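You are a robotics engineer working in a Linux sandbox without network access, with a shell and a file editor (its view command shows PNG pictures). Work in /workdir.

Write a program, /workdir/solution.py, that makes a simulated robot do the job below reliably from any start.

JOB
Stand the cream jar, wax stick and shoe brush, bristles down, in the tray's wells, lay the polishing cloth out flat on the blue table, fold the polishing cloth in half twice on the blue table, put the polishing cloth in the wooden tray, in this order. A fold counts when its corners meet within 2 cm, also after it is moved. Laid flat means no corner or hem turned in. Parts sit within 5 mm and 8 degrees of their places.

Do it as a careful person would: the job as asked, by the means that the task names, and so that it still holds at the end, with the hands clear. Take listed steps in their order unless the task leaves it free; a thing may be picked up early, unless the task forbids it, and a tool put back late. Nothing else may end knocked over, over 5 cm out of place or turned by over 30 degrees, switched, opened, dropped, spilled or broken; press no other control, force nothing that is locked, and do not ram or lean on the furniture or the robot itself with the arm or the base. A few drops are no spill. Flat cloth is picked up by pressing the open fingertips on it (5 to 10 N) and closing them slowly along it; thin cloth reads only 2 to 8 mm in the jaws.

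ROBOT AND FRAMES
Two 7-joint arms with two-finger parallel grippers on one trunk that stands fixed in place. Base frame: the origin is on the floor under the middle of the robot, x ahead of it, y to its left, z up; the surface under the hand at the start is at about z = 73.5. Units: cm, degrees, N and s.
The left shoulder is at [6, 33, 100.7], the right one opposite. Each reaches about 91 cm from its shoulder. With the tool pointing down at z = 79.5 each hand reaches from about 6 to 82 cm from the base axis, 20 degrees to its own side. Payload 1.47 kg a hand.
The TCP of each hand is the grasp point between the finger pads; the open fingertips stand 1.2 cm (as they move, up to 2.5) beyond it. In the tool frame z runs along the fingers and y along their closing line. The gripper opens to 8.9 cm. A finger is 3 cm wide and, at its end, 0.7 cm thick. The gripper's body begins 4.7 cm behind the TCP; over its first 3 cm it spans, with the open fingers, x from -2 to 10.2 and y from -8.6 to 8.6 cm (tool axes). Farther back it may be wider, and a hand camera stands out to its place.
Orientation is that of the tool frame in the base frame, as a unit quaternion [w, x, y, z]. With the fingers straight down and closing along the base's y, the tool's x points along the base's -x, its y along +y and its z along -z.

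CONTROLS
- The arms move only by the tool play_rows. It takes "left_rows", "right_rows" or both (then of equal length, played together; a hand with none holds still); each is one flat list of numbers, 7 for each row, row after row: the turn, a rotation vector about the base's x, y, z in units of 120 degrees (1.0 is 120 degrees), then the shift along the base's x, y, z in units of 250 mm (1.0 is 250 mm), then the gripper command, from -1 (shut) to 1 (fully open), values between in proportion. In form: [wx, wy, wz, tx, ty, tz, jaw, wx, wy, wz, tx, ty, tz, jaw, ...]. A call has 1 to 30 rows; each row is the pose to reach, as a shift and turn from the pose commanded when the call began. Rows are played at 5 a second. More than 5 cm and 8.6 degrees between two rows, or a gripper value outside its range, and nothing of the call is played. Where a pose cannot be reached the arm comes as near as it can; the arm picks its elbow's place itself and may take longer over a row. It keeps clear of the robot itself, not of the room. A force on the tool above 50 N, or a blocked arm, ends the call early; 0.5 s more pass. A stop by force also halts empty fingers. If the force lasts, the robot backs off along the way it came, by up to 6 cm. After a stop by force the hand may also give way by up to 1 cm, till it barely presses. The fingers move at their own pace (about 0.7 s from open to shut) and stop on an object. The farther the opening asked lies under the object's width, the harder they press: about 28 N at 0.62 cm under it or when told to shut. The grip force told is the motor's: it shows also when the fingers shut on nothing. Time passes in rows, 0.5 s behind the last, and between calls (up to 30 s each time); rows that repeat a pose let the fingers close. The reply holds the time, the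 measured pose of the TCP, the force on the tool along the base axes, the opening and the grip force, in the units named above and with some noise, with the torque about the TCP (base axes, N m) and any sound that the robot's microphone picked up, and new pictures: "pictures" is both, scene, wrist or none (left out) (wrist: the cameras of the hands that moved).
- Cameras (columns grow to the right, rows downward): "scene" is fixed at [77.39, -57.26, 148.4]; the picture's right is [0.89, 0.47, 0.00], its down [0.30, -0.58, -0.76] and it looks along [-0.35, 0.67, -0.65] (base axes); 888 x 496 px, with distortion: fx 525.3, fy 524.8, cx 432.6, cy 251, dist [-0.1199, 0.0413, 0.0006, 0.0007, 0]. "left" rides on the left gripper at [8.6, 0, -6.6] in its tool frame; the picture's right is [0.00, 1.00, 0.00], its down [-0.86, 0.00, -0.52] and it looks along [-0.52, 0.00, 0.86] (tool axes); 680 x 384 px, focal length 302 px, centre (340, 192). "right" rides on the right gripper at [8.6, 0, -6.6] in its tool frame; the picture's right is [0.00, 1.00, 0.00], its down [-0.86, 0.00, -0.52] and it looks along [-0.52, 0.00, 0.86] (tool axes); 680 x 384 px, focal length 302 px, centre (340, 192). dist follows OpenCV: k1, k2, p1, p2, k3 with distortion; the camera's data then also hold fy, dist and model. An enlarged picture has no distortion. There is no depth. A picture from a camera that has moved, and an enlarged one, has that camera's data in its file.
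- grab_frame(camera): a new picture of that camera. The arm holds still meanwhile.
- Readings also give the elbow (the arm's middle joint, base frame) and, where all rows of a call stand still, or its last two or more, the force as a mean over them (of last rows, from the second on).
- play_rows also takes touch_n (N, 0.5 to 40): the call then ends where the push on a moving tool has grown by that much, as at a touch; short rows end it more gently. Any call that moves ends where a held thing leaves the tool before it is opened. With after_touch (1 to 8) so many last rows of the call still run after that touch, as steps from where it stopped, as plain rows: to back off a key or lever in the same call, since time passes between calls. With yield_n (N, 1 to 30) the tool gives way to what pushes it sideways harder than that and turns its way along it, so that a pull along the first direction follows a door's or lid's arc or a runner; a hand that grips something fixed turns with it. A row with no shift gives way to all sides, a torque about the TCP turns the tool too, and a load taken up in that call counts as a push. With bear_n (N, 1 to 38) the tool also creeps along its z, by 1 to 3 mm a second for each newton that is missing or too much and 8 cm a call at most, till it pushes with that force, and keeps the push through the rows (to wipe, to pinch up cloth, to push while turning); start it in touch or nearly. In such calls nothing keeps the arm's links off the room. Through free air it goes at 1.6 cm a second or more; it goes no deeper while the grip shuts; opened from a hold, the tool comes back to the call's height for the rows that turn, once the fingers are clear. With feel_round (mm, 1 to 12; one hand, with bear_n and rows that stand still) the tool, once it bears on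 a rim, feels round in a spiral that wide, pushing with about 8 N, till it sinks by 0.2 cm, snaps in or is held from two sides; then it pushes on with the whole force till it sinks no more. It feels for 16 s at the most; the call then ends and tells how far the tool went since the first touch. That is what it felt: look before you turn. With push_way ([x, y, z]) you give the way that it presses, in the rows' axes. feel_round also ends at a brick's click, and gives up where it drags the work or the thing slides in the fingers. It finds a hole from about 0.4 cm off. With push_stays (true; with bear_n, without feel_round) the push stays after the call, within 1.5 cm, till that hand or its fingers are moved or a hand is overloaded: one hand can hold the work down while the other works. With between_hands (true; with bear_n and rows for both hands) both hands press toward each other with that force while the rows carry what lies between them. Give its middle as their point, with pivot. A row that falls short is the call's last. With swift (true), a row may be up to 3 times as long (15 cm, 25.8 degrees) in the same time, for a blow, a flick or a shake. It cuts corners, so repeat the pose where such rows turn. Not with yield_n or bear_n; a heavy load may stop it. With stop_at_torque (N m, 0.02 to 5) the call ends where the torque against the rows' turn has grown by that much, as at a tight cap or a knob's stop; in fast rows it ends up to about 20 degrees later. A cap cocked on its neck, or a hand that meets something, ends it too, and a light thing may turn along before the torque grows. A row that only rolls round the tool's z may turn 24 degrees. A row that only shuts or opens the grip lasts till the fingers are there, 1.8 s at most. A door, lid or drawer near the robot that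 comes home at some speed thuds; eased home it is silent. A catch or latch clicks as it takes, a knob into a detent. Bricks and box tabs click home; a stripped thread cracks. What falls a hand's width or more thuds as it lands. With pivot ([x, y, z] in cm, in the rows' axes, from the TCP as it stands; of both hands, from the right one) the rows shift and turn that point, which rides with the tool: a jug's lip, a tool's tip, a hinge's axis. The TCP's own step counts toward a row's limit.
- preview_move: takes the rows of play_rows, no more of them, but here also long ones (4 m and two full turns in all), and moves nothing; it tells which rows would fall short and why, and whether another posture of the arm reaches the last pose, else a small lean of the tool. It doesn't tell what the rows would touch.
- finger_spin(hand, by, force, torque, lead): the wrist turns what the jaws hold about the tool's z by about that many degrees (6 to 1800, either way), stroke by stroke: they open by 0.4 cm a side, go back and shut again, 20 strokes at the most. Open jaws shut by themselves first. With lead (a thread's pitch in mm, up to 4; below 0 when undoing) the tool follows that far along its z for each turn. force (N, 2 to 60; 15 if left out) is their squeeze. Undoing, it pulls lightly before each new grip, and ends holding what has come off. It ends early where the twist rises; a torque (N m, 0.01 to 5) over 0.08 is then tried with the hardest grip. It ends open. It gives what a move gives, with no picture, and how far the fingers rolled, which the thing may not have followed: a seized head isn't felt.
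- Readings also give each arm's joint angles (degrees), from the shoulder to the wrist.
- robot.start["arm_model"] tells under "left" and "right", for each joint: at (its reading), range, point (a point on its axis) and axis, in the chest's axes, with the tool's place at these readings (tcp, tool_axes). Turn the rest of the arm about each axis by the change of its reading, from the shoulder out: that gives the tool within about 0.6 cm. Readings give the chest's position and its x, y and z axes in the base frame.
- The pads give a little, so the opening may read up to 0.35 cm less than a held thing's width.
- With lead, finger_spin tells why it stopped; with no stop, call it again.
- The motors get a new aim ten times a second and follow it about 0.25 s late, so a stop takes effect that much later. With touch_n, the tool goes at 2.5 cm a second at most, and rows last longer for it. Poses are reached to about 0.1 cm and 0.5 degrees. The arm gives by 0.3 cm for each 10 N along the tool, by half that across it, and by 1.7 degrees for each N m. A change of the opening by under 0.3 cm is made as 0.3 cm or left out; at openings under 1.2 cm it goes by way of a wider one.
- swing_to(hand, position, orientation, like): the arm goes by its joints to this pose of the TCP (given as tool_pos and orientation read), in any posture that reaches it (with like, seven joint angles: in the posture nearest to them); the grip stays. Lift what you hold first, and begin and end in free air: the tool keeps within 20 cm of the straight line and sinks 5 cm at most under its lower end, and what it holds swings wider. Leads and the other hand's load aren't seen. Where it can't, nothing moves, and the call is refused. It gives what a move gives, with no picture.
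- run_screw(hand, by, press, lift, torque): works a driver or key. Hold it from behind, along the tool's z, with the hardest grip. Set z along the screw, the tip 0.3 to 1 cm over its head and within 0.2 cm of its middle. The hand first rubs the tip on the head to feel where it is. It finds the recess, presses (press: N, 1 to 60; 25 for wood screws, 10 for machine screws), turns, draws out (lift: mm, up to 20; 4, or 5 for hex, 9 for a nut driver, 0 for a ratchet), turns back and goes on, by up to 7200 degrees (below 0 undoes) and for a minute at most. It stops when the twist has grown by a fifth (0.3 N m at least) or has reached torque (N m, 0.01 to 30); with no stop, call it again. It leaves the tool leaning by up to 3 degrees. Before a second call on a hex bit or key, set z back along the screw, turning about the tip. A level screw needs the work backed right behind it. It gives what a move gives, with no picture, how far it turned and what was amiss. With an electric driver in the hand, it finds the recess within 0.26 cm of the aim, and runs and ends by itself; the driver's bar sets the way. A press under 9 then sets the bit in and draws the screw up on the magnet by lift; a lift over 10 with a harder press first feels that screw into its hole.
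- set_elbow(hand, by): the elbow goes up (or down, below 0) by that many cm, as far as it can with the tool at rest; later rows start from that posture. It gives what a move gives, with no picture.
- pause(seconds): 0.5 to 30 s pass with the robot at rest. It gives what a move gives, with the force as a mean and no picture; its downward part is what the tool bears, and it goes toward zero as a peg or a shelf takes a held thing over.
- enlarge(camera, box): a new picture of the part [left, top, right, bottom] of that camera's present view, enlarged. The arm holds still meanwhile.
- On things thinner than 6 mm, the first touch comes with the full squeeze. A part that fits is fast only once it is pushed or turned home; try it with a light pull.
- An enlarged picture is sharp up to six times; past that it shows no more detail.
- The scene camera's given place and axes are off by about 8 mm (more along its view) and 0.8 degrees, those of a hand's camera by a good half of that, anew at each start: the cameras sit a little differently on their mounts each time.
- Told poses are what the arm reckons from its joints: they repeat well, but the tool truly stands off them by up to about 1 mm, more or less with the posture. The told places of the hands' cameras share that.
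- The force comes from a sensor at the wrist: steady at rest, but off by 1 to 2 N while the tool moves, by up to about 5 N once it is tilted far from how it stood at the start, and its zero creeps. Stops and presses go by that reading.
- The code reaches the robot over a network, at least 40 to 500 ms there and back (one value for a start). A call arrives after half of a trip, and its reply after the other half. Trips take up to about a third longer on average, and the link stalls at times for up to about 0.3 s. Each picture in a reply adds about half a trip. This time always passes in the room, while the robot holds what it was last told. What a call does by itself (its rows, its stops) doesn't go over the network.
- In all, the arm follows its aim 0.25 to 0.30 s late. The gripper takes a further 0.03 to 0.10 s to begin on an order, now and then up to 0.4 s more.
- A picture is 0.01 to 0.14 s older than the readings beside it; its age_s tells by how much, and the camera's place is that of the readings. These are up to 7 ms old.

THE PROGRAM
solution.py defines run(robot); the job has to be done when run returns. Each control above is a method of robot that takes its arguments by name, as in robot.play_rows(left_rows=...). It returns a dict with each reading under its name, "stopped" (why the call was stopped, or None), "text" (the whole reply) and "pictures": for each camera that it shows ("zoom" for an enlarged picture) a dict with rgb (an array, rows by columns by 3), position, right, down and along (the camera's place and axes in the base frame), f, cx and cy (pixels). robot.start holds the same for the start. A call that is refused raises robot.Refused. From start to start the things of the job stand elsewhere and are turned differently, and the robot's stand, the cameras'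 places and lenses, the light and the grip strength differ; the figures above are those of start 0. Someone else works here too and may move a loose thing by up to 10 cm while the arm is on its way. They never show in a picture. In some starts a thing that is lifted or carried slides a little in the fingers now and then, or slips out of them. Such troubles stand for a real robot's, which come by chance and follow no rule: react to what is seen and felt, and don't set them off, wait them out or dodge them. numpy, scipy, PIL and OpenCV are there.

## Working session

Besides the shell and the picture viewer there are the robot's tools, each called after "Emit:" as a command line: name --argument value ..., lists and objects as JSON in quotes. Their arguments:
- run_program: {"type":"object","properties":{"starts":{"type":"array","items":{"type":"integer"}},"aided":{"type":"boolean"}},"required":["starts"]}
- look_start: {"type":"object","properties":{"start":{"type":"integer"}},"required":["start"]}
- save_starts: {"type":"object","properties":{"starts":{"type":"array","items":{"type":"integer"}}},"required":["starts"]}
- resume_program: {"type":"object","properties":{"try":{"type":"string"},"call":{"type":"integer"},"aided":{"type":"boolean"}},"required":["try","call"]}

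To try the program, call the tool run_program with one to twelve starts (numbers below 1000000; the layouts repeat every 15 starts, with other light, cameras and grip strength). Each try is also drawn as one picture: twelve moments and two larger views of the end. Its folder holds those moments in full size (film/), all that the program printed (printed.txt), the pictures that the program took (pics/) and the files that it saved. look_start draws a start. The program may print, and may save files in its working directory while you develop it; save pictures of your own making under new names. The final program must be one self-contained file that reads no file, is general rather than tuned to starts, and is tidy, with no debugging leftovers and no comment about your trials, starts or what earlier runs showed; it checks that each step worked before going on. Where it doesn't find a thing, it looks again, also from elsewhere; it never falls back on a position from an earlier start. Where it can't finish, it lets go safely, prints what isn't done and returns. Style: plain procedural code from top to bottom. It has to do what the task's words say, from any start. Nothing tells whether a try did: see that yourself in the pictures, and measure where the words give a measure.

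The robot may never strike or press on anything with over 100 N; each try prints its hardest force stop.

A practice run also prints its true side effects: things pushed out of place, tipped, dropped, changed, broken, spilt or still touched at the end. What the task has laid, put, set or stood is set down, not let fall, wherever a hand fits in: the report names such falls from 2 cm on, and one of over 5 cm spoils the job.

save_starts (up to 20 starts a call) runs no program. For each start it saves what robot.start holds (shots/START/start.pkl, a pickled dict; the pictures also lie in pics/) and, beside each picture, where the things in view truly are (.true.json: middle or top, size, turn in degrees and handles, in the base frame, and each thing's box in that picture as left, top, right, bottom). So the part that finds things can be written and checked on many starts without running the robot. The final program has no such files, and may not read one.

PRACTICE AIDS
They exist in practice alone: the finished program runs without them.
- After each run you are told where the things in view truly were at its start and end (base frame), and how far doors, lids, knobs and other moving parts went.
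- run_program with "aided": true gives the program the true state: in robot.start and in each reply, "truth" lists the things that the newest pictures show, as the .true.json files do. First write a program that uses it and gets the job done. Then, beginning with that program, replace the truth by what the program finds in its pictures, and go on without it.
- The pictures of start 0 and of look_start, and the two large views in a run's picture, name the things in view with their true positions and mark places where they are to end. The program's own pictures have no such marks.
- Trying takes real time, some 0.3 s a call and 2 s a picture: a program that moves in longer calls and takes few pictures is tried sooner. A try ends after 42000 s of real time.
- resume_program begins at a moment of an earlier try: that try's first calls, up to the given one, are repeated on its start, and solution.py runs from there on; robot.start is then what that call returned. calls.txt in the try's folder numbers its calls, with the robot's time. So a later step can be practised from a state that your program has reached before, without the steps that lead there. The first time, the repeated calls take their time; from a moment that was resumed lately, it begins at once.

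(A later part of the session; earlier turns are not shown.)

View /workdir/tmp/a.png

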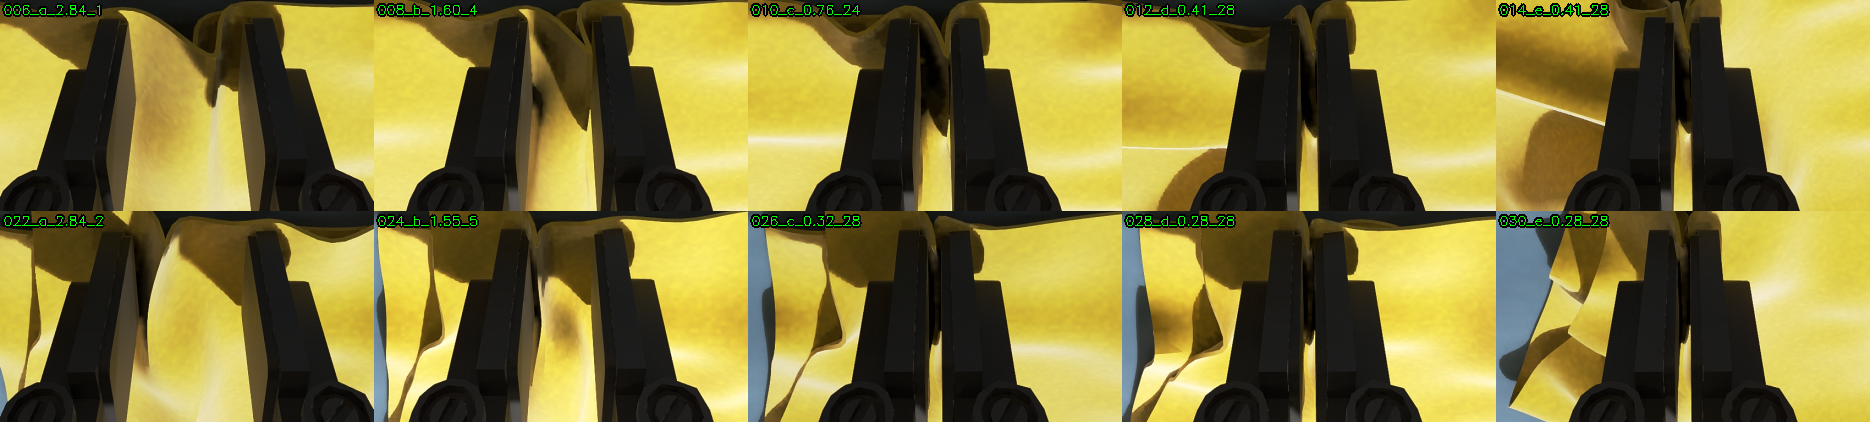

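```bash
cd /workdir && ls && wc -l src/*.py && cat build.py && cat src/a_core.py
```

```text
build.py
cu.py
dev.py
exp.py
lg.sh
mont.py
old
pics
runs
shots
sol_lib.py
solution.py
src
start0
t_b8.py
t_br.py
t_cal.py
t_ch.py
t_cl.py
t_col.py
t_d.py
t_e.py
t_f.py
t_g.py
t_h.py
t_i.py
t_it.py
t_it2.py
t_jar.py
t_ov.py
t_p.py
t_plan.py
t_s.py
t_x.py
tmp
v.py
v2.py
x1.py
x_head.py
xlib.py
  314 src/a_core.py
  391 src/b_vision.py
  355 src/c_items.py
   67 src/d_cloth.py
  297 src/e_spread.py
  114 src/f_fold.py
   26 src/y_main.py
 1564 total
import sys,glob,re
parts=sorted(glob.glob('src/[a-y]_*.py'))
mode=sys.argv[1] if len(sys.argv)>1 else 'dbg'
txt=''.join(open(p).read() for p in parts)
open('sol_lib.py','w').write(txt)
if mode=='final':
    txt=''.join(l for l in txt.splitlines(True) if not l.rstrip().endswith('#DBG'))
    txt=re.sub(r'\n{4,}','\n\n\n',txt)
elif mode!='dbg': txt+='\n\n'+open(mode).read()
open('solution.py','w').write(txt)
compile(txt,'solution.py','exec')
"""Stand the jar, wax stick and brush in the tray; spread, fold and stow the cloth.

Lengths are in cm and angles in degrees, in the robot's base frame.  A hand pose is
(position, heading of the tool's x axis, lean), where the lean is a horizontal vector
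that tells which way and by how many degrees the fingers point off the vertical.
"""
import re
from itertools import islice, product

import cv2
import numpy as np
from scipy import ndimage
from scipy.optimize import least_squares
from scipy.spatial.distance import cdist
from scipy.spatial.transform import Rotation
import time, pickle  #DBG
np.set_printoptions(precision=2, suppress=True, linewidth=200)  #DBG

HANDS = ("left", "right")
OTHER = {"left": "right", "right": "left"}
SIDE = {"left": 1.0, "right": -1.0}
SHOULDER = {"left": np.array([6.0, 33.0, 100.7]), "right": np.array([6.0, -33.0, 100.7])}
ARM_LENGTH, WRIST_BACK, WRIST_ASIDE = 64.9, 24.7, 7.6
FULL_OPEN = 8.89
CAMERA_IN_TOOL = np.array([8.6, 0.0, -6.6])
CAMERA_PITCH = 31.0
UP = np.array([0.0, 0.0, 1.0])

TRAY_SIZE, TRAY_HEIGHT, TRAY_FLOOR = (27.0, 20.0), 2.6, 0.6
BAY_MIDDLE, BAY_SIZE = np.array([-3.5, 0.0]), 18.8
WELLS = {"cream jar": np.array([9.75, -3.05]), "wax stick": np.array([9.75, -7.8]),
         "shoe brush": np.array([9.75, 4.75])}
CLOTH_SIZE = 30.0

S = {}
LOG = [None]  #DBG
def note(*a):  #DBG
    if LOG[0] is None: LOG[0] = open('log.txt', 'w'); LOG.append(time.time())  #DBG
    print('[%.0f/%.0f #%d]' % (S.get('now', {}).get('t', 0), time.time() - LOG[1], S.get('calls', 0)), *[round(float(x), 2) if isinstance(x, (float, np.floating)) else x for x in a], file=LOG[0], flush=True)  #DBG
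def tr(name, key=None):  #DBG
    for t in S.get('truth', []):  #DBG
        if t['name'] == name and (key is None or key in t): return t if key is None else t[key]  #DBG


# ---------------------------------------------------------------- geometry

def unit(v):
    v = np.asarray(v, float)
    return v / np.maximum(np.linalg.norm(v, axis=-1, keepdims=True), 1e-9)


def length(v):
    return np.linalg.norm(v, axis=-1)


def way(angle):
    return np.array([np.cos(np.radians(angle)), np.sin(np.radians(angle))])


def angle_of(v):
    return float(np.degrees(np.arctan2(v[1], v[0])))


def nearest_turn(angle, to, period=360.0):
    return angle + period * round((to - angle) / period)


def at_height(xy, height):
    """The point at this height over the table."""
    return np.array([xy[0], xy[1], S["z"] + height])


def about(axis, angle):
    return Rotation.from_rotvec(np.radians(angle) * np.asarray(axis, float)).as_matrix()


def rectangle(middle, size):
    return np.asarray(middle) + np.array([[-1, -1], [1, -1], [1, 1], [-1, 1]]) * np.asarray(size) / 2


def circle(middle, radius, count=24):
    return np.asarray(middle) + radius * way(np.arange(count) * 360 / count).T


def lathe(*rings):
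    return np.vstack([np.c_[circle((0, 0), radius, 20), np.full(20, z)] for radius, z in rings])


def tool_axes(heading, lean):
    leaning = Rotation.from_rotvec(np.radians([lean[1], -lean[0], 0.0])).as_matrix()
    return leaning @ about(UP, heading) @ np.diag([1.0, -1.0, -1.0])


def heading_and_lean(axes, near):
    z = axes[:, 2]
    lean = unit(z[:2]) * np.degrees(np.arctan2(length(z[:2]), -z[2]))
    x = Rotation.from_rotvec(np.radians([-lean[1], lean[0], 0.0])).apply(axes[:, 0])
    return nearest_turn(angle_of(x), near), lean


def pose(position, heading, lean=(0.0, 0.0)):
    return np.array(position, float), float(heading), np.array(lean, float)


def shifted(hand_pose, by):
    return pose(hand_pose[0] + by, hand_pose[1], hand_pose[2])


def tip_length(opening):
    """How far the fingertips stand beyond the TCP."""
    return float(np.interp(opening, [0, 1.5, 3, 5, 7, 8.9], [2.45, 2.5, 2.47, 2.3, 1.87, 1.25]))


def outward(hand, point):
    return angle_of(np.asarray(point)[:2] - SHOULDER[hand][:2])


def spare_reach(hand, hand_pose):
    """How much arm length is left at this pose; below zero it is out of reach."""
    position, heading, lean = hand_pose
    if abs(heading - outward(hand, position)) > 158:
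        return -99.0
    z = tool_axes(heading, lean)[:, 2]
    arm = position - WRIST_BACK * z - SHOULDER[hand]
    along = arm @ z
    return ARM_LENGTH - np.hypot(along, length(arm - along * z) - WRIST_ASIDE)


def reaching(hand, position, heading, lean=(0.0, 0.0), spare=1.0):
    """This pose, with the fingers leaning outward as far as is needed to reach it."""
    for extra in range(0, 60, 2):
        candidate = pose(position, heading, np.array(lean) + extra * way(outward(hand, position)))
        if spare_reach(hand, candidate) >= spare:
            break
    return candidate


# ---------------------------------------------------------------- room for the hand

def finger_points(width):
    tip = tip_length(width)
    return np.array([[x, side * (width / 2 + y), tip - back] for side in (-1, 1) for x in (-1.5, 0, 1.5)
                     for back, thick in ((0, 0.7), (1.5, 1.1), (3, 1.5), (5, 2.2)) for y in (0, thick)])


def body_points(width):
    knuckles = [[x, y * (width / 2 + 4.2), -4.7] for x in (-2, 2) for y in (-1, -0.6, 0, 0.6, 1)]
    camera = [[x, y, z] for x in (6, 8, 10.2) for y in (-4.7, -2.3, 0, 2.3, 4.7) for z in (-4.7, -8)]
    return np.vstack([knuckles, camera, lathe((5.6, -8.0), (5.6, -15.0), (5.6, -25.0))[::2]])


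def in_base(points, hand_pose):
    return hand_pose[0] + points @ tool_axes(*hand_pose[1:]).T


def intrusions(points):
    """How deep each point is in the space kept for things behind, left of and right of the table."""
    x, y, height = points[:, 0], points[:, 1], points[:, 2] - S["z"]
    (_, right), (far, left) = S["table"]
    return np.array([np.minimum(x - far, 2.0 * (height - 18.5)),
                     np.minimum(y - left - 5.5, 8.0 + 1.5 * np.maximum(x - far + 26.0, 0.0) - height),
                     np.minimum(right - 4.0 - y, 14.0 - height)])


def kept_clear(hand_pose, width):
    """This pose, pushed back toward the table as far as the hand intrudes on the surroundings."""
    if S["table"] is None:
        return hand_pose
    behind, left, right = np.maximum(intrusions(in_base(body_points(width), hand_pose)).max(1), 0.0)
    return shifted(hand_pose, [-behind, right - left, 0.0])


# ---------------------------------------------------------------- motion

def tcp(hand):
    return np.array(S["now"][hand + "_tool_pos"], float)


def axes_now(hand):
    w, x, y, z = S["now"][hand + "_orientation"]
    return Rotation.from_quat([x, y, z, w]).as_matrix()


def pose_now(hand):
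    roll = SIDE[hand] * S["now"][hand + "_joint angles"][6]
    return pose(tcp(hand), *heading_and_lean(axes_now(hand), outward(hand, tcp(hand)) + roll))


def opening(hand):
    return float(S["now"][hand + "_grip_width"])


def force(hand):
    return np.array(S["now"][hand + "_ft_force"], float)


def jaw_command(width):
    return float(np.clip(2 * width / FULL_OPEN - 1, -1, 1))


def play(rows, **options):
    """Play rows for one or both hands; tells whether the call was stopped early."""
    flat = {hand + "_rows": [float(v) for row in own for v in row] for hand, own in rows.items()}
    S["now"] = S["robot"].play_rows(pictures="none", **flat, **options)
    S['calls'] = S.get('calls', 0) + 1; S['truth'] = S['now'].get('truth', [])  #DBG
    for l in S['now']['text'].split('\n'):  #DBG
        if not l.startswith(('t:', 'left_', 'right_', 'chest')) and 'joints allow' not in l and 'as much as was asked' not in l and 'stops so far' not in l: note('   !!', l[:230])  #DBG
    return bool(S["now"]["stopped"])


def spaced(paths, step):
    """The hands' paths with poses put in between, in step with each other and near enough to be rows."""
    track = {hand: [pose_now(hand)] for hand in paths}
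    for leg in zip(*paths.values()):
        starts = [own[-1] for own in track.values()]
        count = max(max(length(b[0] - a[0]) / step, np.hypot(b[1] - a[1], length(b[2] - a[2])) / 7.8)
                    for a, b in zip(starts, leg))
        count = max(1, int(np.ceil(count - 1e-6)))
        for own, a, b in zip(track.values(), starts, leg):
            own += [tuple(u + (v - u) * (i + 1) / count for u, v in zip(a, b)) for i in range(count)]
    return track


def rows_to(hand, poses):
    """The rows that take this hand from where it is through these poses."""
    origin, back = tcp(hand), axes_now(hand).T
    return [[*Rotation.from_matrix(tool_axes(heading, lean) @ back).as_rotvec(degrees=True) / 120,
             *(position - origin) / 25, jaw_command(S["width"][hand])] for position, heading, lean in poses]


def reachable(paths):
    """Whether the arms can follow these paths together."""
    rows = {hand + "_rows": np.ravel(rows_to(hand, poses)).tolist() for hand, poses in paths.items()}
    try:
        text = S["robot"].preview_move(**rows)["text"]
    except S["robot"].Refused:
        note('preview refused')  #DBG
        return False
    if "fall short" in text: note('preview', text[:150].replace('\n', ' '))  #DBG
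    return "fall short" not in text


def move(paths, step=4.0, widths=None, settle=1, **options):
    """Take each hand through its list of poses, in step; tells whether it was stopped."""
    S["width"].update(widths or {})
    ahead = {hand: [kept_clear(own, S["width"][hand]) for own in poses[1:] + poses[-1:] * settle]
             for hand, poses in spaced(paths, step).items()}
    shortfalls = 0
    while all(ahead.values()):
        track = spaced(ahead, min(step + 0.5, 4.9))
        if play({hand: rows_to(hand, poses[1:31]) for hand, poses in track.items()}, **options):
            return True
        short = re.search(r"out of reach.*?row (\d+)", S["now"]["text"])
        shortfalls += short is not None
        if shortfalls > 3:
            return True
        ahead = {hand: poses[31 if short is None else int(short[1]) + 1:] for hand, poses in track.items()}
    return False


def unwind(hand):
    """Bring the arm back to its first posture if its shoulder has wound far from it; the tool stays."""
    if np.abs(np.subtract(S["now"][hand + "_joint angles"], S["posture"][hand]))[[0, 2]].max() > 55:
        note('unwind', hand, S["now"][hand + "_joint angles"], S["posture"][hand])  #DBG
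        try:
            S["now"] = S["robot"].swing_to(hand=hand, position=tcp(hand).tolist(), like=S["posture"][hand],
                                           orientation=S["now"][hand + "_orientation"])
        except S["robot"].Refused:
            note('unwind refused')  #DBG
            pass


def go(hand, *poses, width=None, **options):
    return move({hand: list(poses)}, widths=None if width is None else {hand: width}, **options)


def set_jaws(widths, rows=1, wait=2, **options):
    """Open or shut the fingers over so many rows, with the hands at rest."""
    ramp = {hand: np.linspace(opening(hand), width, rows + 1)[1:] for hand, width in widths.items()}
    S["width"].update(widths)
    return play({hand: [[0] * 6 + [jaw_command(w)] for w in [*own, *[own[-1]] * wait]]
                 for hand, own in ramp.items()}, **options)


def touch_down(hand, depth, push=3.0, step=0.3):
    """Lower the hand by at most this depth; tells whether it met something."""
    return go(hand, shifted(pose_now(hand), -depth * UP), step=step, settle=0, touch_n=push)


def parked(hand):
    return pose([36.0, SIDE[hand] * 47.0 - 5.0, S["z"] + 32.0], SIDE[hand] * 10.0)


def raised(hand, height):
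    """The present pose, lifted to at least this height over the table."""
    position, heading, lean = pose_now(hand)
    return reaching(hand, at_height(position, max(height, position[2] - S["z"])), heading, lean, spare=0.3)


def park(*hands):
    hands = [hand for hand in hands if length(tcp(hand) - parked(hand)[0]) > 2]
    if hands:
        move({hand: [raised(hand, 18.0), parked(hand)] for hand in hands}, step=4.8, settle=0)


def approach(hand, target, height):
    """A path to this pose that keeps at this height over the table on its way."""
    over = reaching(hand, at_height(target[0], max(height, target[0][2] - S["z"])), *target[1:], spare=0.3)
    return [raised(hand, height), over, target]


def travel(targets, widths=None, height=14.0):
    """Bring empty hands to these poses, keeping above the things on the table."""
    return move({hand: approach(hand, target, height) for hand, target in targets.items()}, step=4.8, widths=widths)
```

```bash
cd /workdir && cat src/d_cloth.py src/e_spread.py
```

```text
# ---------------------------------------------------------------- seeing the cloth

def tray_mask(picture):
    corners = rectangle((0, 0), np.array(TRAY_SIZE) + 1.0)
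    return hull_mask(picture, np.vstack([on_tray(corners, 0.0), on_tray(corners, 6.5)]))


def cloth_outline(pictures, height=0.2):
    """The outline of the cloth on the table, anticlockwise, with a point every 0.2 cm; or None."""
    grid = map_points(S["table"][0] - 4, S["table"][1] + 4, 0.1, height)
    inside, seen = True, False
    for picture in pictures:
        pixels = project(picture, grid)
        shown = sample(picture["clear"], pixels) > 0.99
        plain = over_table(grid, -1.5) & (sample(tray_mask(picture), pixels) < 0.01)
        cloth = np.where(plain, sample(colours(picture)["not blue"], pixels), sample(picture["cloth"], pixels))
        inside = inside & (~shown | (cloth > 0.5))
        seen = seen | shown
    mask = cv2.morphologyEx((inside & seen).astype(np.uint8), cv2.MORPH_OPEN, np.ones((3, 3), np.uint8))
    mask = cv2.morphologyEx(mask, cv2.MORPH_CLOSE, cv2.getStructuringElement(cv2.MORPH_ELLIPSE, (13, 13)))
    contours = cv2.findContours(mask, cv2.RETR_EXTERNAL, cv2.CHAIN_APPROX_NONE)[0]
    contour = max(contours, key=cv2.contourArea, default=None)
    if contour is None or cv2.contourArea(contour) < 3000:
        return None
    points = ndimage.gaussian_filter1d(grid[contour[:, 0, 1], contour[:, 0, 0], :2], 1.5, axis=0, mode="wrap")
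    points = points if area(points) > 0 else points[::-1]
    run = np.append(0, np.cumsum(length(np.roll(points, -1, 0) - points)))
    return np.stack([np.interp(np.arange(0, run[-1], 0.2), run[:-1], own, period=run[-1]) for own in points.T], 1)


def cross(a, b):
    return a[..., 0] * b[..., 1] - a[..., 1] * b[..., 0]


def area(polygon):
    return cross(polygon, np.roll(polygon, -1, 0)).sum() / 2


def straight_run(points):
    """How far these outline points go on nearly straight, in cm."""
    for count in range(10, min(len(points), 170), 3):
        aside = cross(points[3:count] - points[3], unit(points[count] - points[3]))
        if np.abs(aside).max() > 0.15 + 0.008 * count:
            break
    return 0.2 * count


def outline_corners(line):
    """The outline's jutting points, each with its tip, the ways of its two legs and how like a corner it is."""
    before, after = unit(np.roll(line, 10, 0) - line), unit(np.roll(line, -10, 0) - line)
    bend = 180 - np.degrees(np.arctan2(cross(after, before), (after * before).sum(1))) % 360
    corners = []
    for index in np.flatnonzero((bend == ndimage.maximum_filter1d(bend, 17, mode="wrap")) & (bend > 30)):
        ahead = np.roll(line, -index, 0)
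        sides = ahead, np.roll(ahead[::-1], 1, 0)
        legs = [unit(side[12:18].mean(0) - side[3:9].mean(0)) for side in sides]
        angle = np.degrees(np.arctan2(cross(*legs), legs[0] @ legs[1])) % 360
        starts = [side[3:9].mean(0) for side in sides]
        tip = starts[0] + legs[0] * cross(starts[1] - starts[0], legs[1]) / max(cross(*legs), 0.2)
        runs = [straight_run(side) for side in sides]
        likeness = (np.exp(-((angle - 88) / 22) ** 2) * np.exp(-(length(tip - line[index]) / 0.7) ** 2)
                    * np.prod(np.clip(np.array(runs) / 8, 0, 1) ** 0.5))
        corners.append({"index": index, "tip": tip if length(tip - line[index]) < 1 else line[index], "legs": legs,
                        "angle": angle, "runs": runs, "likeness": likeness})
    return corners


# ---------------------------------------------------------------- handling the cloth

PINCH_WIDTH = 4.0
ONE_LAYER, TWO_LAYERS = 0.17, 0.41


def lane():
    """The y of the middle of the free table beside the tray."""
    (_, right), (_, left) = S["table"]
    sides = on_tray(rectangle((0, 0), TRAY_SIZE))[:, 1]
    return (right + sides.min()) / 2 if sides.min() - right > left - sides.max() else (left + sides.max()) / 2


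def look_at_cloth(middle=None):
    """Pictures from both hands, looking down on the free part of the table."""
    middle = np.array([57.0, lane()] if middle is None else middle)
    views = {hand: reaching(hand, *view_pose(middle + [-5.0, SIDE[hand] * 13.0], 40.0)) for hand in HANDS}
    move({hand: [raised(hand, 12.0), views[hand]] for hand in HANDS}, step=4.8,
         widths=dict.fromkeys(HANDS, FULL_OPEN), settle=2)
    for hand in HANDS:
        unwind(hand)
    pictures = [take_picture(hand) for hand in HANDS]
    note('LOOK', cloth_truth())  #DBG
    return pictures
def cloth_truth():  #DBG
    t = tr('polishing cloth')  #DBG
    return (t['own_corners'], t['lies_open'], t['top_z']) if t else None  #DBG
def snap(tag):  #DBG
    S['truth'] = S['robot'].grab_frame(camera='scene').get('truth', []); note('snap', tag, cloth_truth(), *[(tcp(h), opening(h)) for h in HANDS])  #DBG
def dump(tag, **k):  #DBG
    pickle.dump({'S': {k: v for k, v in S.items() if k not in ('robot', 'now')}, **{a: [{x: y for x, y in p.items() if x in ('hand', 'width', 'rgb', 'f', 'centre', 'told_place', 'told_axes')} for p in b] if a == 'pictures' else b for a, b in k.items()}}, open('d%03d_%s.pkl' % (S['calls'], tag), 'wb'))  #DBG


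def has_moved(line, picture):
    """Whether this picture shows bare table where the cloth's rim should be."""
    rim = line + unit(np.roll(line, -5, 0) - np.roll(line, 5, 0))[:, ::-1] * [-0.8, 0.8]
    pixels = project(picture, np.c_[rim, np.full(len(rim), S["z"] + 0.2)])
    bare = sample(colours(picture)["blue"], pixels).sum() / max(sample(picture["clear"], pixels).sum(), 30)
    note('bare', bare)  #DBG
    return bare > 0.2


def pinch_pose(spot, heading, pitch=0.0, width=PINCH_WIDTH):
    """The pose at which the fingertips rest on the table at this spot."""
    lean = pitch * way(heading)
    axes = tool_axes(heading, lean)
    return pose(at_height(spot, 0.0) - tip_length(width) * axes[:, 2] + 1.2 * np.sign(pitch) * axes[:, 0], heading, lean)


def hand_points(hand_pose, width=PINCH_WIDTH):
    return in_base(np.vstack([finger_points(width), body_points(width)]), hand_pose)


def pinch_options(line, corner):
    """For each hand the poses that pinch the cloth near an outline's corner, each with its cost."""
    cell, options = 0.1, {hand: [] for hand in HANDS}
    mask = cv2.fillPoly(np.zeros((200, 200), np.uint8), [np.int32(np.round((line - corner["tip"]) / cell)) + 100], 1)
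    depth = cell * ndimage.distance_transform_edt(mask)
    offsets = np.mgrid[-6.4:6.5:0.2, -6.4:6.5:0.2].reshape(2, -1).T
    offsets = offsets[over_table(corner["tip"] + offsets, -2.5)]
    for heading in angle_of(corner["legs"][0]) + np.arange(0, 360, 15):
        tips = rectangle((0, 0), (1.8, PINCH_WIDTH + 1.2)) @ about(UP, heading)[:2, :2].T
        fitting = offsets[sample(depth, (offsets[:, None] + tips) / cell + 100).min(1) >= 0.6]
        for hand in HANDS if len(fitting) else ():
            offset, own = fitting[np.argmin(length(fitting))], nearest_turn(heading, outward(hand, corner["tip"]))
            for pitch in sorted(range(-25, 26, 5), key=abs):
                hand_pose = pinch_pose(corner["tip"] + offset, own, pitch)
                cost = strain(hand, hand_pose) + abs(pitch) / 8 + length(offset) / 2
                if cost < np.inf and clearance(hand_points(hand_pose), None) > 0.4:
                    options[hand].append((cost, hand_pose))
                    break
    return options


def rub(hands, widths, push):
    """Open or shut the pressed fingertips slowly; a hand that slides along keeps one of them at rest."""
    rows = {}
    for hand in hands:
        start, slide = opening(hand), S["pinched"][hand][1] * np.append(way(pose_now(hand)[1] + 90), 0.0)
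        rows[hand] = [[0, 0, 0, *(slide * (start - w) / 2 + (tip_length(w) - tip_length(start) - push) * UP) / 25,
                       jaw_command(w)] for w in [widths[0], *widths, widths[-1], widths[-1]]]
    S["width"].update(dict.fromkeys(hands, widths[-1]))
    play(rows)


def hover_over(hand, grasp):
    return reaching(hand, *shifted(grasp, 7.0 * UP), spare=0.3)


def hover(grasps, line, width):
    """Bring the open hands over these grasps; tells whether the cloth is still where it was seen."""
    travel({hand: hover_over(hand, own) for hand, own in grasps.items()}, dict.fromkeys(grasps, width), height=10.0)
    return not has_moved(line, take_picture(next(iter(grasps))))


def pinch(grasps, slides, width, push):
    """Press the open fingertips on the cloth, close them and lift a little."""
    move({hand: [shifted(own, 1.4 * UP)] for hand, own in grasps.items()}, step=0.5, settle=0, touch_n=6.0,
         widths=dict.fromkeys(grasps, width))
    for hand, own in grasps.items():
        go(hand, shifted(own, -0.5 * UP), step=0.25, settle=0, touch_n=3.0)
    note('touched', *[(tcp(h) - grasps[h][0], force(h)[2]) for h in grasps])  #DBG
    S["pinched"].update({hand: (width, slide) for hand, slide in slides.items()})
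    rub(list(grasps), np.linspace(width, 0.0, int(width / 0.45)), push)
    note('closed', *[(opening(h), S['now'][h + '_grip_force'], force(h)[2]) for h in grasps])  #DBG
    move({hand: [shifted(pose_now(hand), 1.5 * UP)] for hand in grasps}, step=0.75, settle=2)
    note('lifted', *[(h, opening(h), S['now'][h + '_grip_force']) for h in grasps])  #DBG


def pinch_rim(grasps, line):
    """Pinch the cloth near its rim, with the inner fingers at rest; gives the hands that then hold it."""
    holding = []
    for attempt in range(3):
        inward = {hand: unit(line.mean(0) - own[0][:2]) for hand, own in grasps.items() if hand not in holding}
        pinch({hand: shifted(grasps[hand], 0.5 * attempt * np.append(own, 0.0)) for hand, own in inward.items()},
              {hand: np.clip(1.5 * own @ way(grasps[hand][1] + 90), -1, 1) for hand, own in inward.items()},
              PINCH_WIDTH, 0.42)
        holding = [hand for hand in grasps if opening(hand) >= ONE_LAYER]
        if len(holding) == len(grasps):
            break
        release([hand for hand in grasps if hand not in holding])
    return holding


def release(hands):
    """Set the pinched cloth down and rub the pinched ridge flat with the opening fingertips."""
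    for hand in hands:
        touch_down(hand, tcp(hand)[2] - S["z"] - tip_length(0.0) + 0.2, push=2.5, step=0.25)
    rub(hands, [0.0, *np.linspace(1.0, S["pinched"][hands[0]][0] + 1.0, 8)], 0.15)
    move({hand: [raised(hand, 8.0)] for hand in hands}, step=2.0, settle=0)


def tip_pose(hand, xy, height, heading, lean=(0.0, 0.0)):
    """The pose with the shut fingertips at this place, leaning outward if need be."""
    tip = at_height(xy, height)
    _, _, lean = reaching(hand, tip - tip_length(0.0) * tool_axes(heading, lean)[:, 2], heading, lean, spare=0.8)
    return pose(tip - tip_length(0.0) * tool_axes(heading, lean)[:, 2], heading, lean)


# ---------------------------------------------------------------- laying the cloth out
# A lay is a list of stations: how far the fingertips are beyond the table's near edge, how far each hand is
# to its own side of where it would be in the lane, and how high.

LAY_BY_ONE = [(12.0, -6.0, 39.0), (4.0, -11.0, 39.0), (6.0, -10.0, 34.0), (23.0, 2.0, 14.0), (37.0, 12.0, 1.5)]
LAY_OVER_EDGE = [(10.0, 0.0, 33.0), (-5.0, 0.0, 33.0), (-5.0, 0.0, 15.0), (6.0, 0.0, 9.0), (24.0, 0.0, 4.0),
                 (32.0, 0.0, 1.2)]
LAY_TOWARD = [(38.0, 0.0, 33.0), (42.0, 0.0, 31.0), (38.0, 0.0, 25.0), (24.0, 0.0, 11.0), (13.0, 0.0, 3.5),
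              (5.5, 0.0, 1.2)]


def along_lane(stations, gap, headings):
    """The hands' paths through these stations, side by side at this gap."""
    return {hand: [tip_pose(hand, (S["table"][0][0] + x, lane() + SIDE[hand] * (gap / 2 + aside)), height, heading)
                   for x, aside, height in stations] for hand, heading in headings.items()}


def side_by_side(grasps):
    """The gap between these grasps, and their headings once the hands have turned to stand side by side."""
    if len(grasps) == 1:
        return 0.0, {hand: float(np.clip(own[1], -60, 60)) for hand, own in grasps.items()}
    between = (grasps["left"][0] - grasps["right"][0])[:2]
    return length(between), {hand: own[1] + nearest_turn(90.0 - angle_of(between), 0.0) for hand, own in grasps.items()}


def lifted_off(grasps):
    by = [min(0.0, 60.0 - np.mean([own[0][0] for own in grasps.values()])) / 2, 0.0, 14.0]
    return {hand: reaching(hand, *shifted(own, by)) for hand, own in grasps.items()}


def hang_and_lay(hands, stations):
    """Lift the pinched cloth till it hangs free, draw it taut and lay it out through these stations."""
    grasps = {hand: pose_now(hand) for hand in hands}
    gap, headings = side_by_side(grasps)
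    stopped = (move({hand: [own] for hand, own in lifted_off(grasps).items()}, step=3.0, settle=0)
               or move(along_lane(stations[:1], gap, headings), step=3.0))
    if len(hands) == 2 and not stopped:
        move(along_lane(stations[:1], 34.0, headings), step=0.25, settle=0, touch_n=2.0)
        gap = side_by_side({hand: pose_now(hand) for hand in hands})[0] - 0.5
        note('taut', gap, opening('left'), opening('right'))  #DBG
    stopped = stopped or move(along_lane(stations, gap, headings), step=2.5)
    holding = [hand for hand in hands if opening(hand) > 0.1]
    if stopped and len(hands) == 2 and holding:
        set_jaws({OTHER[holding[0]]: PINCH_WIDTH})
        park(OTHER[holding[0]])
        hang_and_lay(holding[:1], LAY_BY_ONE)
    elif holding:
        release(holding)


def pinch_places(line):
    """The outline's most promising corners, and the ends of the straight edges that run from the best of them."""
    places = sorted(outline_corners(line), key=lambda corner: -corner["likeness"] + corner["angle"] / 500)[:7]
    for corner, k in product(places[:3], (0, 1)):
        index = (corner["index"] + (1 - 2 * k) * int(corner["runs"][k] / 0.2 - 10)) % len(line)
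        if corner["runs"][k] > 15 and min(length(line[index] - place["tip"]) for place in places) > 3:
            places.append({"tip": line[index], "legs": [corner["legs"][k]] * 2, "runs": [0.0, 0.0],
                           "angle": 180.0, "likeness": 0.0})
    for place in places:
        place["trust"] = 0.3 if any(length(place["tip"] - spot) < 8 for spot in S["doubtful"]) else 1.0
        place["odds"] = place["trust"] * place["likeness"]
        place["worth"] = 5 * place["odds"] + place["trust"] * np.clip((150 - place["angle"]) / 40, 0, 1.5)
        place["options"] = pinch_options(line, place)
    return places


def on_edge(corner, place):
    """The odds that this place lies on the cloth's edge that runs from this corner."""
    between = place["tip"] - corner["tip"]
    return corner["odds"] * any(leg @ unit(between) > 0.93 and run > 0.8 * length(between) - 1
                                for leg, run in zip(corner["legs"], corner["runs"]))


def pinch_choices(line):
    """Ways to pinch the cloth, by how much they promise to open it: grasps, whether they hold a whole side
    and whether the cloth lies beyond the hands."""
    places = pinch_places(line)
    choices = [(place["worth"] - cost - 7, {hand: own}, False, False) for place, hand in product(places, HANDS)
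               for cost, own in sorted(place["options"][hand], key=lambda option: option[0])[:1]]
    for a, b in product(places, places):
        between = a["tip"] - b["tip"]
        span, turn = length(between), nearest_turn(90.0 - angle_of(between), 0.0)
        if span < 13 or abs(turn) > 110 or max(a["trust"], b["trust"]) < 1:
            continue
        side = 26.5 < span < 31.5 and min(on_edge(a, b), on_edge(b, a)) > 0.3
        beyond = cross(line.mean(0) - b["tip"], between) > 0
        worth = (a["worth"] + b["worth"] + 6 * (on_edge(a, b) + on_edge(b, a)) * min(1.0, span / 27)
                 + (0.5 + 4 * side) * (not beyond) - max(0.0, span - 31) - abs(turn) / 90)
        options = [sorted(((cost + (0.3 + 4 * side) * abs(way(own[1] + turn)[1]) + max(0.0, abs(own[1] + turn) - 100) / 5, own)
                           for cost, own in place["options"][hand]), key=lambda option: option[0])[:8]
                   for hand, place in zip(HANDS, (a, b))]
        pairs = sorted(((worth - left_cost - right_cost, {"left": left, "right": right}, side, beyond)
                        for (left_cost, left), (right_cost, right) in product(*options)), key=lambda pair: -pair[0])
        apart = (pair for pair in pairs if cdist(*map(hand_points, pair[1].values())).min() > 2.5)
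        choices += islice(apart, 2)
    note('choices', *[(round(c[0], 1), [(o[0][:2].round(), round(o[1])) for o in c[1].values()], c[2], c[3]) for c in sorted(choices, key=lambda choice: -choice[0])[:1]])  #DBG
    return [choice[1:] for choice in sorted(choices, key=lambda choice: -choice[0])]


def can_lay(grasps, stations):
    """Whether the arms can reach these grasps and lay the cloth from them, with the idle one out of the way."""
    lifted, laying = lifted_off(grasps), along_lane(stations, *side_by_side(grasps))
    paths = {hand: [*approach(hand, hover_over(hand, own), 10.0), own, lifted[hand], *laying[hand]]
             for hand, own in grasps.items()}
    park(*[hand for hand in HANDS if hand not in grasps])
    return reachable({hand: [kept_clear(own, PINCH_WIDTH) for own in poses] for hand, poses in paths.items()})


def flat_corners(line):
    """The cloth's four corners if it lies out flat, with nothing turned in; else None."""
    corners = [corner for corner in outline_corners(line) if corner["angle"] < 150]
    tips = np.array([corner["tip"] for corner in corners])
    sides = length(tips - np.roll(tips, 1, 0))
    note('square', sides, area(line), [round(c['angle']) for c in corners], [round(float(length(c['tip'] - line[c['index']])), 2) for c in corners])  #DBG
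    if len(corners) != 4 or max(corner["angle"] for corner in corners) > 112:
        return None
    return tips if sides.min() > CLOTH_SIZE - 1.9 and area(line) > 0.93 * CLOTH_SIZE ** 2 else None


def spread_cloth():
    """Hang and lay the cloth till it lies flat; gives its outline, or None."""
    middle, lays = (66.0, lane()), []
    for _ in range(12):
        pictures = look_at_cloth(middle)
        middle = None
        line = cloth_outline(pictures)
        if line is None:
            continue
        if flat_corners(line) is not None:
            dump('flat', pictures=pictures, line=line, truth=cloth_truth())  #DBG
            return line
        for grasps, side, beyond in pinch_choices(line)[:15]:
            toward = side and beyond and lays[-1:] != [LAY_TOWARD]
            stations = LAY_BY_ONE if len(grasps) == 1 else LAY_TOWARD if toward else LAY_OVER_EDGE
            if can_lay(grasps, stations):
                break
        else:
            continue
        dump('spread', pictures=pictures, line=line, grasps=grasps, truth=cloth_truth())  #DBG
        holding = pinch_rim(grasps, line) if hover(grasps, line, PINCH_WIDTH) else []
        if not holding:
            continue
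        doubled = [hand for hand in holding if opening(hand) > TWO_LAYERS]
        if side and (doubled or len(holding) == 1) and not S["doubtful"]:
            S["doubtful"] = [own[0][:2] for hand, own in grasps.items() if hand in doubled or hand not in holding]
            release(holding)
            continue
        if len(holding) == 1:
            park(OTHER[holding[0]])
            stations = LAY_BY_ONE
        note('LAY', stations[0], side, beyond, doubled)  #DBG
        hang_and_lay(holding, stations)
        S["doubtful"] = [tcp(hand)[:2] for hand in holding
                         if hand in doubled or not side or len(holding) == 1 or (beyond and not toward)]
        lays.append(stations)
    return None
```

```bash
cd /workdir && cat src/f_fold.py src/y_main.py x_head.py xlib.py; cat x1.py | tail -80
```

```text
# ---------------------------------------------------------------- folding and stowing
# The cloth is folded by pinching both ends of the crease, lifting till the halves hang together and laying them
# down with the crease leading.  Stations: how far the fingertips are short of the goal, how high, and their tilt.

FOLD_STATIONS = [(19.0, 17.0, 0.0), (17.0, 13.0, 8.0), (11.0, 8.0, 20.0), (3.0, 2.5, 32.0), (0.0, 1.2, 32.0)]
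TRAY_STATIONS = [(14.0, 21.0, 0.0), (14.0, 15.0, 0.0), (13.0, 12.5, 6.0), (8.0, 8.0, 18.0), (2.5, 3.6, 30.0),
                 (0.0, 2.2, 30.0)]
HANDS_APART = 11.4


def look(tag, middle=None):  #DBG
    P = look_at_cloth(middle); line = cloth_outline(P); dump(tag, pictures=P, line=line, truth=cloth_truth())  #DBG
    c = np.array(cloth_truth()[0]); b = box_of(line) if line is not None else np.zeros((4, 2)); note(tag, 0 if line is None else area(line), 'box', length(b - np.roll(b, 1, 0))[:2], 'DIST', [round(float(length(c[i] - c[j])), 1) for i, j in ((0, 1), (1, 2), (2, 3), (3, 0), (0, 2), (1, 3))])  #DBG
    return line  #DBG


def box_of(line):
    """The corners of the least rectangle round an outline, anticlockwise."""
    corners = cv2.boxPoints(cv2.minAreaRect(line.astype(np.float32))).astype(float)
    return corners if area(corners) > 0 else corners[::-1]


def crease_paths(stations, goal, forward, across, gap, headings):
    """The hands' paths when they lay a crease at the goal, the left hand lying across from the right one."""
    return {hand: [tip_pose(hand, goal - back * way(forward) + SIDE[hand] * gap / 2 * way(across), height,
                            headings[hand], -tilt * way(forward)) for back, height, tilt in stations]
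            for hand in HANDS}


def plan_crease(creases, stations, goal, forward, across, headings, width, roll=0.0):
    """Grasps at the ends of the first of these creases that the arms can lay at the goal, and their paths."""
    def turn_of(ends):
        return nearest_turn(across - angle_of(ends[0] - ends[1]), 0.0)

    for ends in sorted([*creases, *[ends[::-1] for ends in creases if not roll]], key=lambda ends: abs(turn_of(ends))):
        turn, middle = turn_of(ends), np.mean(ends, 0)
        gap = max(length(ends[0] - ends[1]) - 4.0, HANDS_APART)
        grasps, paths = {}, crease_paths(stations, goal, forward, across, gap, headings)
        for hand in HANDS:
            spot = middle + SIDE[hand] * gap / 2 * way(across - turn)
            position, heading, _ = pinch_pose(spot, headings[hand] - turn, width=width)
            grasps[hand] = pose(position, heading, -roll * way(forward - turn))
            paths[hand][:0] = [tip_pose(hand, spot - share * way(forward - turn), height, heading)
                               for share, height in ((0.3 * roll, 7.0), (1.5 * roll, stations[0][1]))]
        if reachable({hand: [*approach(hand, hover_over(hand, own), 10.0), own, *paths[hand]]
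                      for hand, own in grasps.items()}):
            return grasps, paths
    return None, None


def draw_off(forward, rise):
    """Open the tilted fingers and draw them out from under the crease."""
    set_jaws(dict.fromkeys(HANDS, 2.5), wait=1)
    move({hand: [shifted(pose_now(hand), np.append(ahead * way(forward), up))
                 for ahead, up in ((3.5, rise), (4.5, 7.0))] for hand in HANDS}, step=1.0, settle=0)


def fold(line, creases, goal, forward, across, headings, width, push, least):
    """Fold the cloth along one of these creases; tells whether it was lifted."""
    grasps, paths = plan_crease(creases, FOLD_STATIONS, goal, forward, across, headings, width)
    if grasps is None or not hover(grasps, line, width):
        return False
    pinch(grasps, dict.fromkeys(HANDS, 0.0), width, push)
    if min(map(opening, HANDS)) < least:
        release(HANDS)
        return False
    move({hand: own[:3] for hand, own in paths.items()}, step=2.0, settle=2)
    snap('fold hung')  #DBG
    move({hand: own[3:] for hand, own in paths.items()}, step=1.5)
    snap('fold held')  #DBG
    draw_off(forward, 1.0)
    return True


def midlines(corners):
    middles = (corners + np.roll(corners, -1, 0)) / 2
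    return sorted([middles[[0, 2]], middles[[1, 3]]], key=lambda ends: length(ends[0] - ends[1]))


def first_fold(line):
    return fold(line, midlines(flat_corners(line)), np.array([S["table"][0][0] + 21.0, lane() + 6.0]), 65.0, 155.0,
                dict.fromkeys(HANDS, -25.0), PINCH_WIDTH, 0.45, ONE_LAYER)


def second_fold(line):
    return fold(line, midlines(box_of(line))[:1], np.array([S["table"][0][0] + 13.0, lane()]), 180.0, 90.0,
                {"left": 90.0, "right": -90.0}, 6.5, 0.65, TWO_LAYERS)


def stow(line, bite=3.0, width=4.5, roll=4.0, push=0.35):
    """Scoop the folded cloth up by its near crease and lay it in the tray's bay; tells whether it was lifted."""
    corners = box_of(line)
    edges = [corners[[i, (i + 1) % 4]] for i in range(4)]
    crease = min(edges, key=lambda ends: ends[:, 0].sum())
    crease = crease + (bite - width / 2) * unit(corners.mean(0) - crease.mean(0))
    turn = S["tray"][2]
    goal = on_tray(BAY_MIDDLE + [-5.5, 0.0])[:2]
    grasps, paths = plan_crease([crease], TRAY_STATIONS, goal, turn + 180.0, turn + 90.0,
                                {hand: turn + SIDE[hand] * 90.0 for hand in HANDS}, width, roll)
    if grasps is None or not hover(grasps, line, width):
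        return False
    pinch(grasps, {hand: -SIDE[hand] for hand in HANDS}, width, push)
    snap('scooped')  #DBG
    if min(map(opening, HANDS)) < TWO_LAYERS:
        release(HANDS)
        return False
    move({hand: own[:3] for hand, own in paths.items()}, step=2.0, settle=2)
    snap('stow hung')  #DBG
    move({hand: own[3:] for hand, own in paths.items()}, step=1.5)
    snap('stow held')  #DBG
    draw_off(turn + 180.0, 3.0)
    return True


# ---------------------------------------------------------------- the job

def begin(robot):
    S.update(robot=robot, now=robot.start, z=73.5, width=dict.fromkeys(HANDS, FULL_OPEN), frames={}, stood=[],
             table=None, misses=[], pinched={}, posture={}, doubtful=[],
             mount=dict.fromkeys(HANDS, np.zeros(6)), cast=dict.fromkeys(HANDS, np.zeros(2)))


def run(robot):
    begin(robot)
    if not survey():
        print("Not done: the blue table or the tray was not found.")
        return
    for name in THINGS:
        if not stand_in_well(name):
            print("Not done:", name)
    pickle.dump({k: v for k, v in S.items() if k not in ('robot', 'now')}, open('state.pkl', 'wb'))  #DBG
    line = spread_cloth()
    if line is not None:
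        first_fold(line)
        line = look('fold1')
        second_fold(line)
        look('fold2')
    pickle.dump({k: v for k, v in S.items() if k not in ('robot', 'now')}, open('state.pkl', 'wb'))  #DBG
def resume(robot, run):
    begin(robot)
    S.update(pickle.load(open('/workdir/runs/%s/state.pkl' % run, 'rb')))
    S['now'] = robot.pause(seconds=0.5); S['calls'] = 0; S['pinched'] = {}; S['doubtful'] = []
    S['width'] = {h: (opening(h) if opening(h) > 1 else 0.0) for h in HANDS}


def closeup(hand, xy, tag):
    travel({hand: reaching(hand, *view_pose(xy, 14.0, 0.0, 10.0))}, {hand: FULL_OPEN})
    p = take_picture(hand)
    c = project(p, at_height(xy, 0.2))
    r = S['robot'].enlarge(camera=hand, box=[int(c[0]-90), int(c[1]-70), int(c[0]+90), int(c[1]+70)])
    cv2.imwrite('cu_%03d_%s.png' % (S['calls'], tag), r['pictures']['zoom']['rgb'][:, :, ::-1])
    snap(tag)

def corner(i):
    snap('c'); return np.array(cloth_truth()[0][i][:2])

def press(hand, spot, heading, width, push=2.0, pitch=0.0):
    g = pinch_pose(spot, heading, pitch, width=width)
    travel({hand: hover_over(hand, g)}, {hand: width}, height=10.0)
    go(hand, shifted(g, 1.2 * UP), step=0.5)
    go(hand, shifted(g, -0.5 * UP), step=0.25, settle=0, touch_n=push)
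    note('touch', tcp(hand) - g[0], force(hand))

def tipshot(hand, tag):
    p = take_picture(hand)
    c = project(p, tcp(hand) + 1.5 * axes_now(hand)[:, 2])
    r = S['robot'].enlarge(camera=hand, box=[int(c[0]-100), int(c[1]-55), int(c[0]+100), int(c[1]+85)])
    cv2.imwrite('cu_%03d_%s.png' % (S['calls'], '%s_%.2f_%.0f' % (tag, opening(hand), S['now'][hand + '_grip_force'])), r['pictures']['zoom']['rgb'][:, :, ::-1])
def resume(robot, run):
    begin(robot)
    S.update(pickle.load(open('/workdir/runs/%s/state.pkl' % run, 'rb')))
    S['now'] = robot.pause(seconds=0.5); S['calls'] = 0; S['pinched'] = {}; S['doubtful'] = []
    S['width'] = {h: (opening(h) if opening(h) > 1 else 0.0) for h in HANDS}


def closeup(hand, xy, tag):
    travel({hand: reaching(hand, *view_pose(xy, 14.0, 0.0, 10.0))}, {hand: FULL_OPEN})
    p = take_picture(hand)
    c = project(p, at_height(xy, 0.2))
    r = S['robot'].enlarge(camera=hand, box=[int(c[0]-90), int(c[1]-70), int(c[0]+90), int(c[1]+70)])
    cv2.imwrite('cu_%03d_%s.png' % (S['calls'], tag), r['pictures']['zoom']['rgb'][:, :, ::-1])
    snap(tag)

def corner(i):
    snap('c'); return np.array(cloth_truth()[0][i][:2])

def press(hand, spot, heading, width, push=2.0, pitch=0.0):
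    g = pinch_pose(spot, heading, pitch, width=width)
    travel({hand: hover_over(hand, g)}, {hand: width}, height=10.0)
    go(hand, shifted(g, 1.2 * UP), step=0.5)
    go(hand, shifted(g, -0.5 * UP), step=0.25, settle=0, touch_n=push)
    note('touch', tcp(hand) - g[0], force(hand))

def tipshot(hand, tag):
    p = take_picture(hand)
    c = project(p, tcp(hand) + 1.5 * axes_now(hand)[:, 2])
    r = S['robot'].enlarge(camera=hand, box=[int(c[0]-100), int(c[1]-55), int(c[0]+100), int(c[1]+85)])
    cv2.imwrite('cu_%03d_%s.png' % (S['calls'], '%s_%.2f_%.0f' % (tag, opening(hand), S['now'][hand + '_grip_force'])), r['pictures']['zoom']['rgb'][:, :, ::-1])

def run(robot):
    resume(robot, '020_start5')
    hand = 'right'; park('left')
    snap('c'); c = np.array(cloth_truth()[0])[:, :2]
    for w, push, dx in ((5.0, 0.6, 0.0), (5.0, 0.6, 8.0)):
        spot = c.mean(0) + [dx, 1.3]
        press(hand, spot, -90.0, w, push=3.0)
        S['pinched'][hand] = (w, 0.0)
        rub([hand], np.linspace(w, 3.0, 5), push); tipshot(hand, 'a')
        rub([hand], np.linspace(3.0, 1.6, 4), 0.2); tipshot(hand, 'b')
        rub([hand], np.linspace(1.6, 0.0, 4), 0.2); tipshot(hand, 'c')
        note(force(hand))
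        go(hand, shifted(pose_now(hand), 1.0 * UP), step=0.75); tipshot(hand, 'd')
        go(hand, shifted(pose_now(hand), 2.5 * UP), step=0.75); tipshot(hand, 'e')
        touch_down(hand, tcp(hand)[2] - S["z"] - tip_length(0.0) + 0.2, push=2.5, step=0.25)
        rub([hand], [0.0, *np.linspace(1.0, w + 2.0, 8)], push)
        go(hand, raised(hand, 8.0), step=2.0, settle=0)
```

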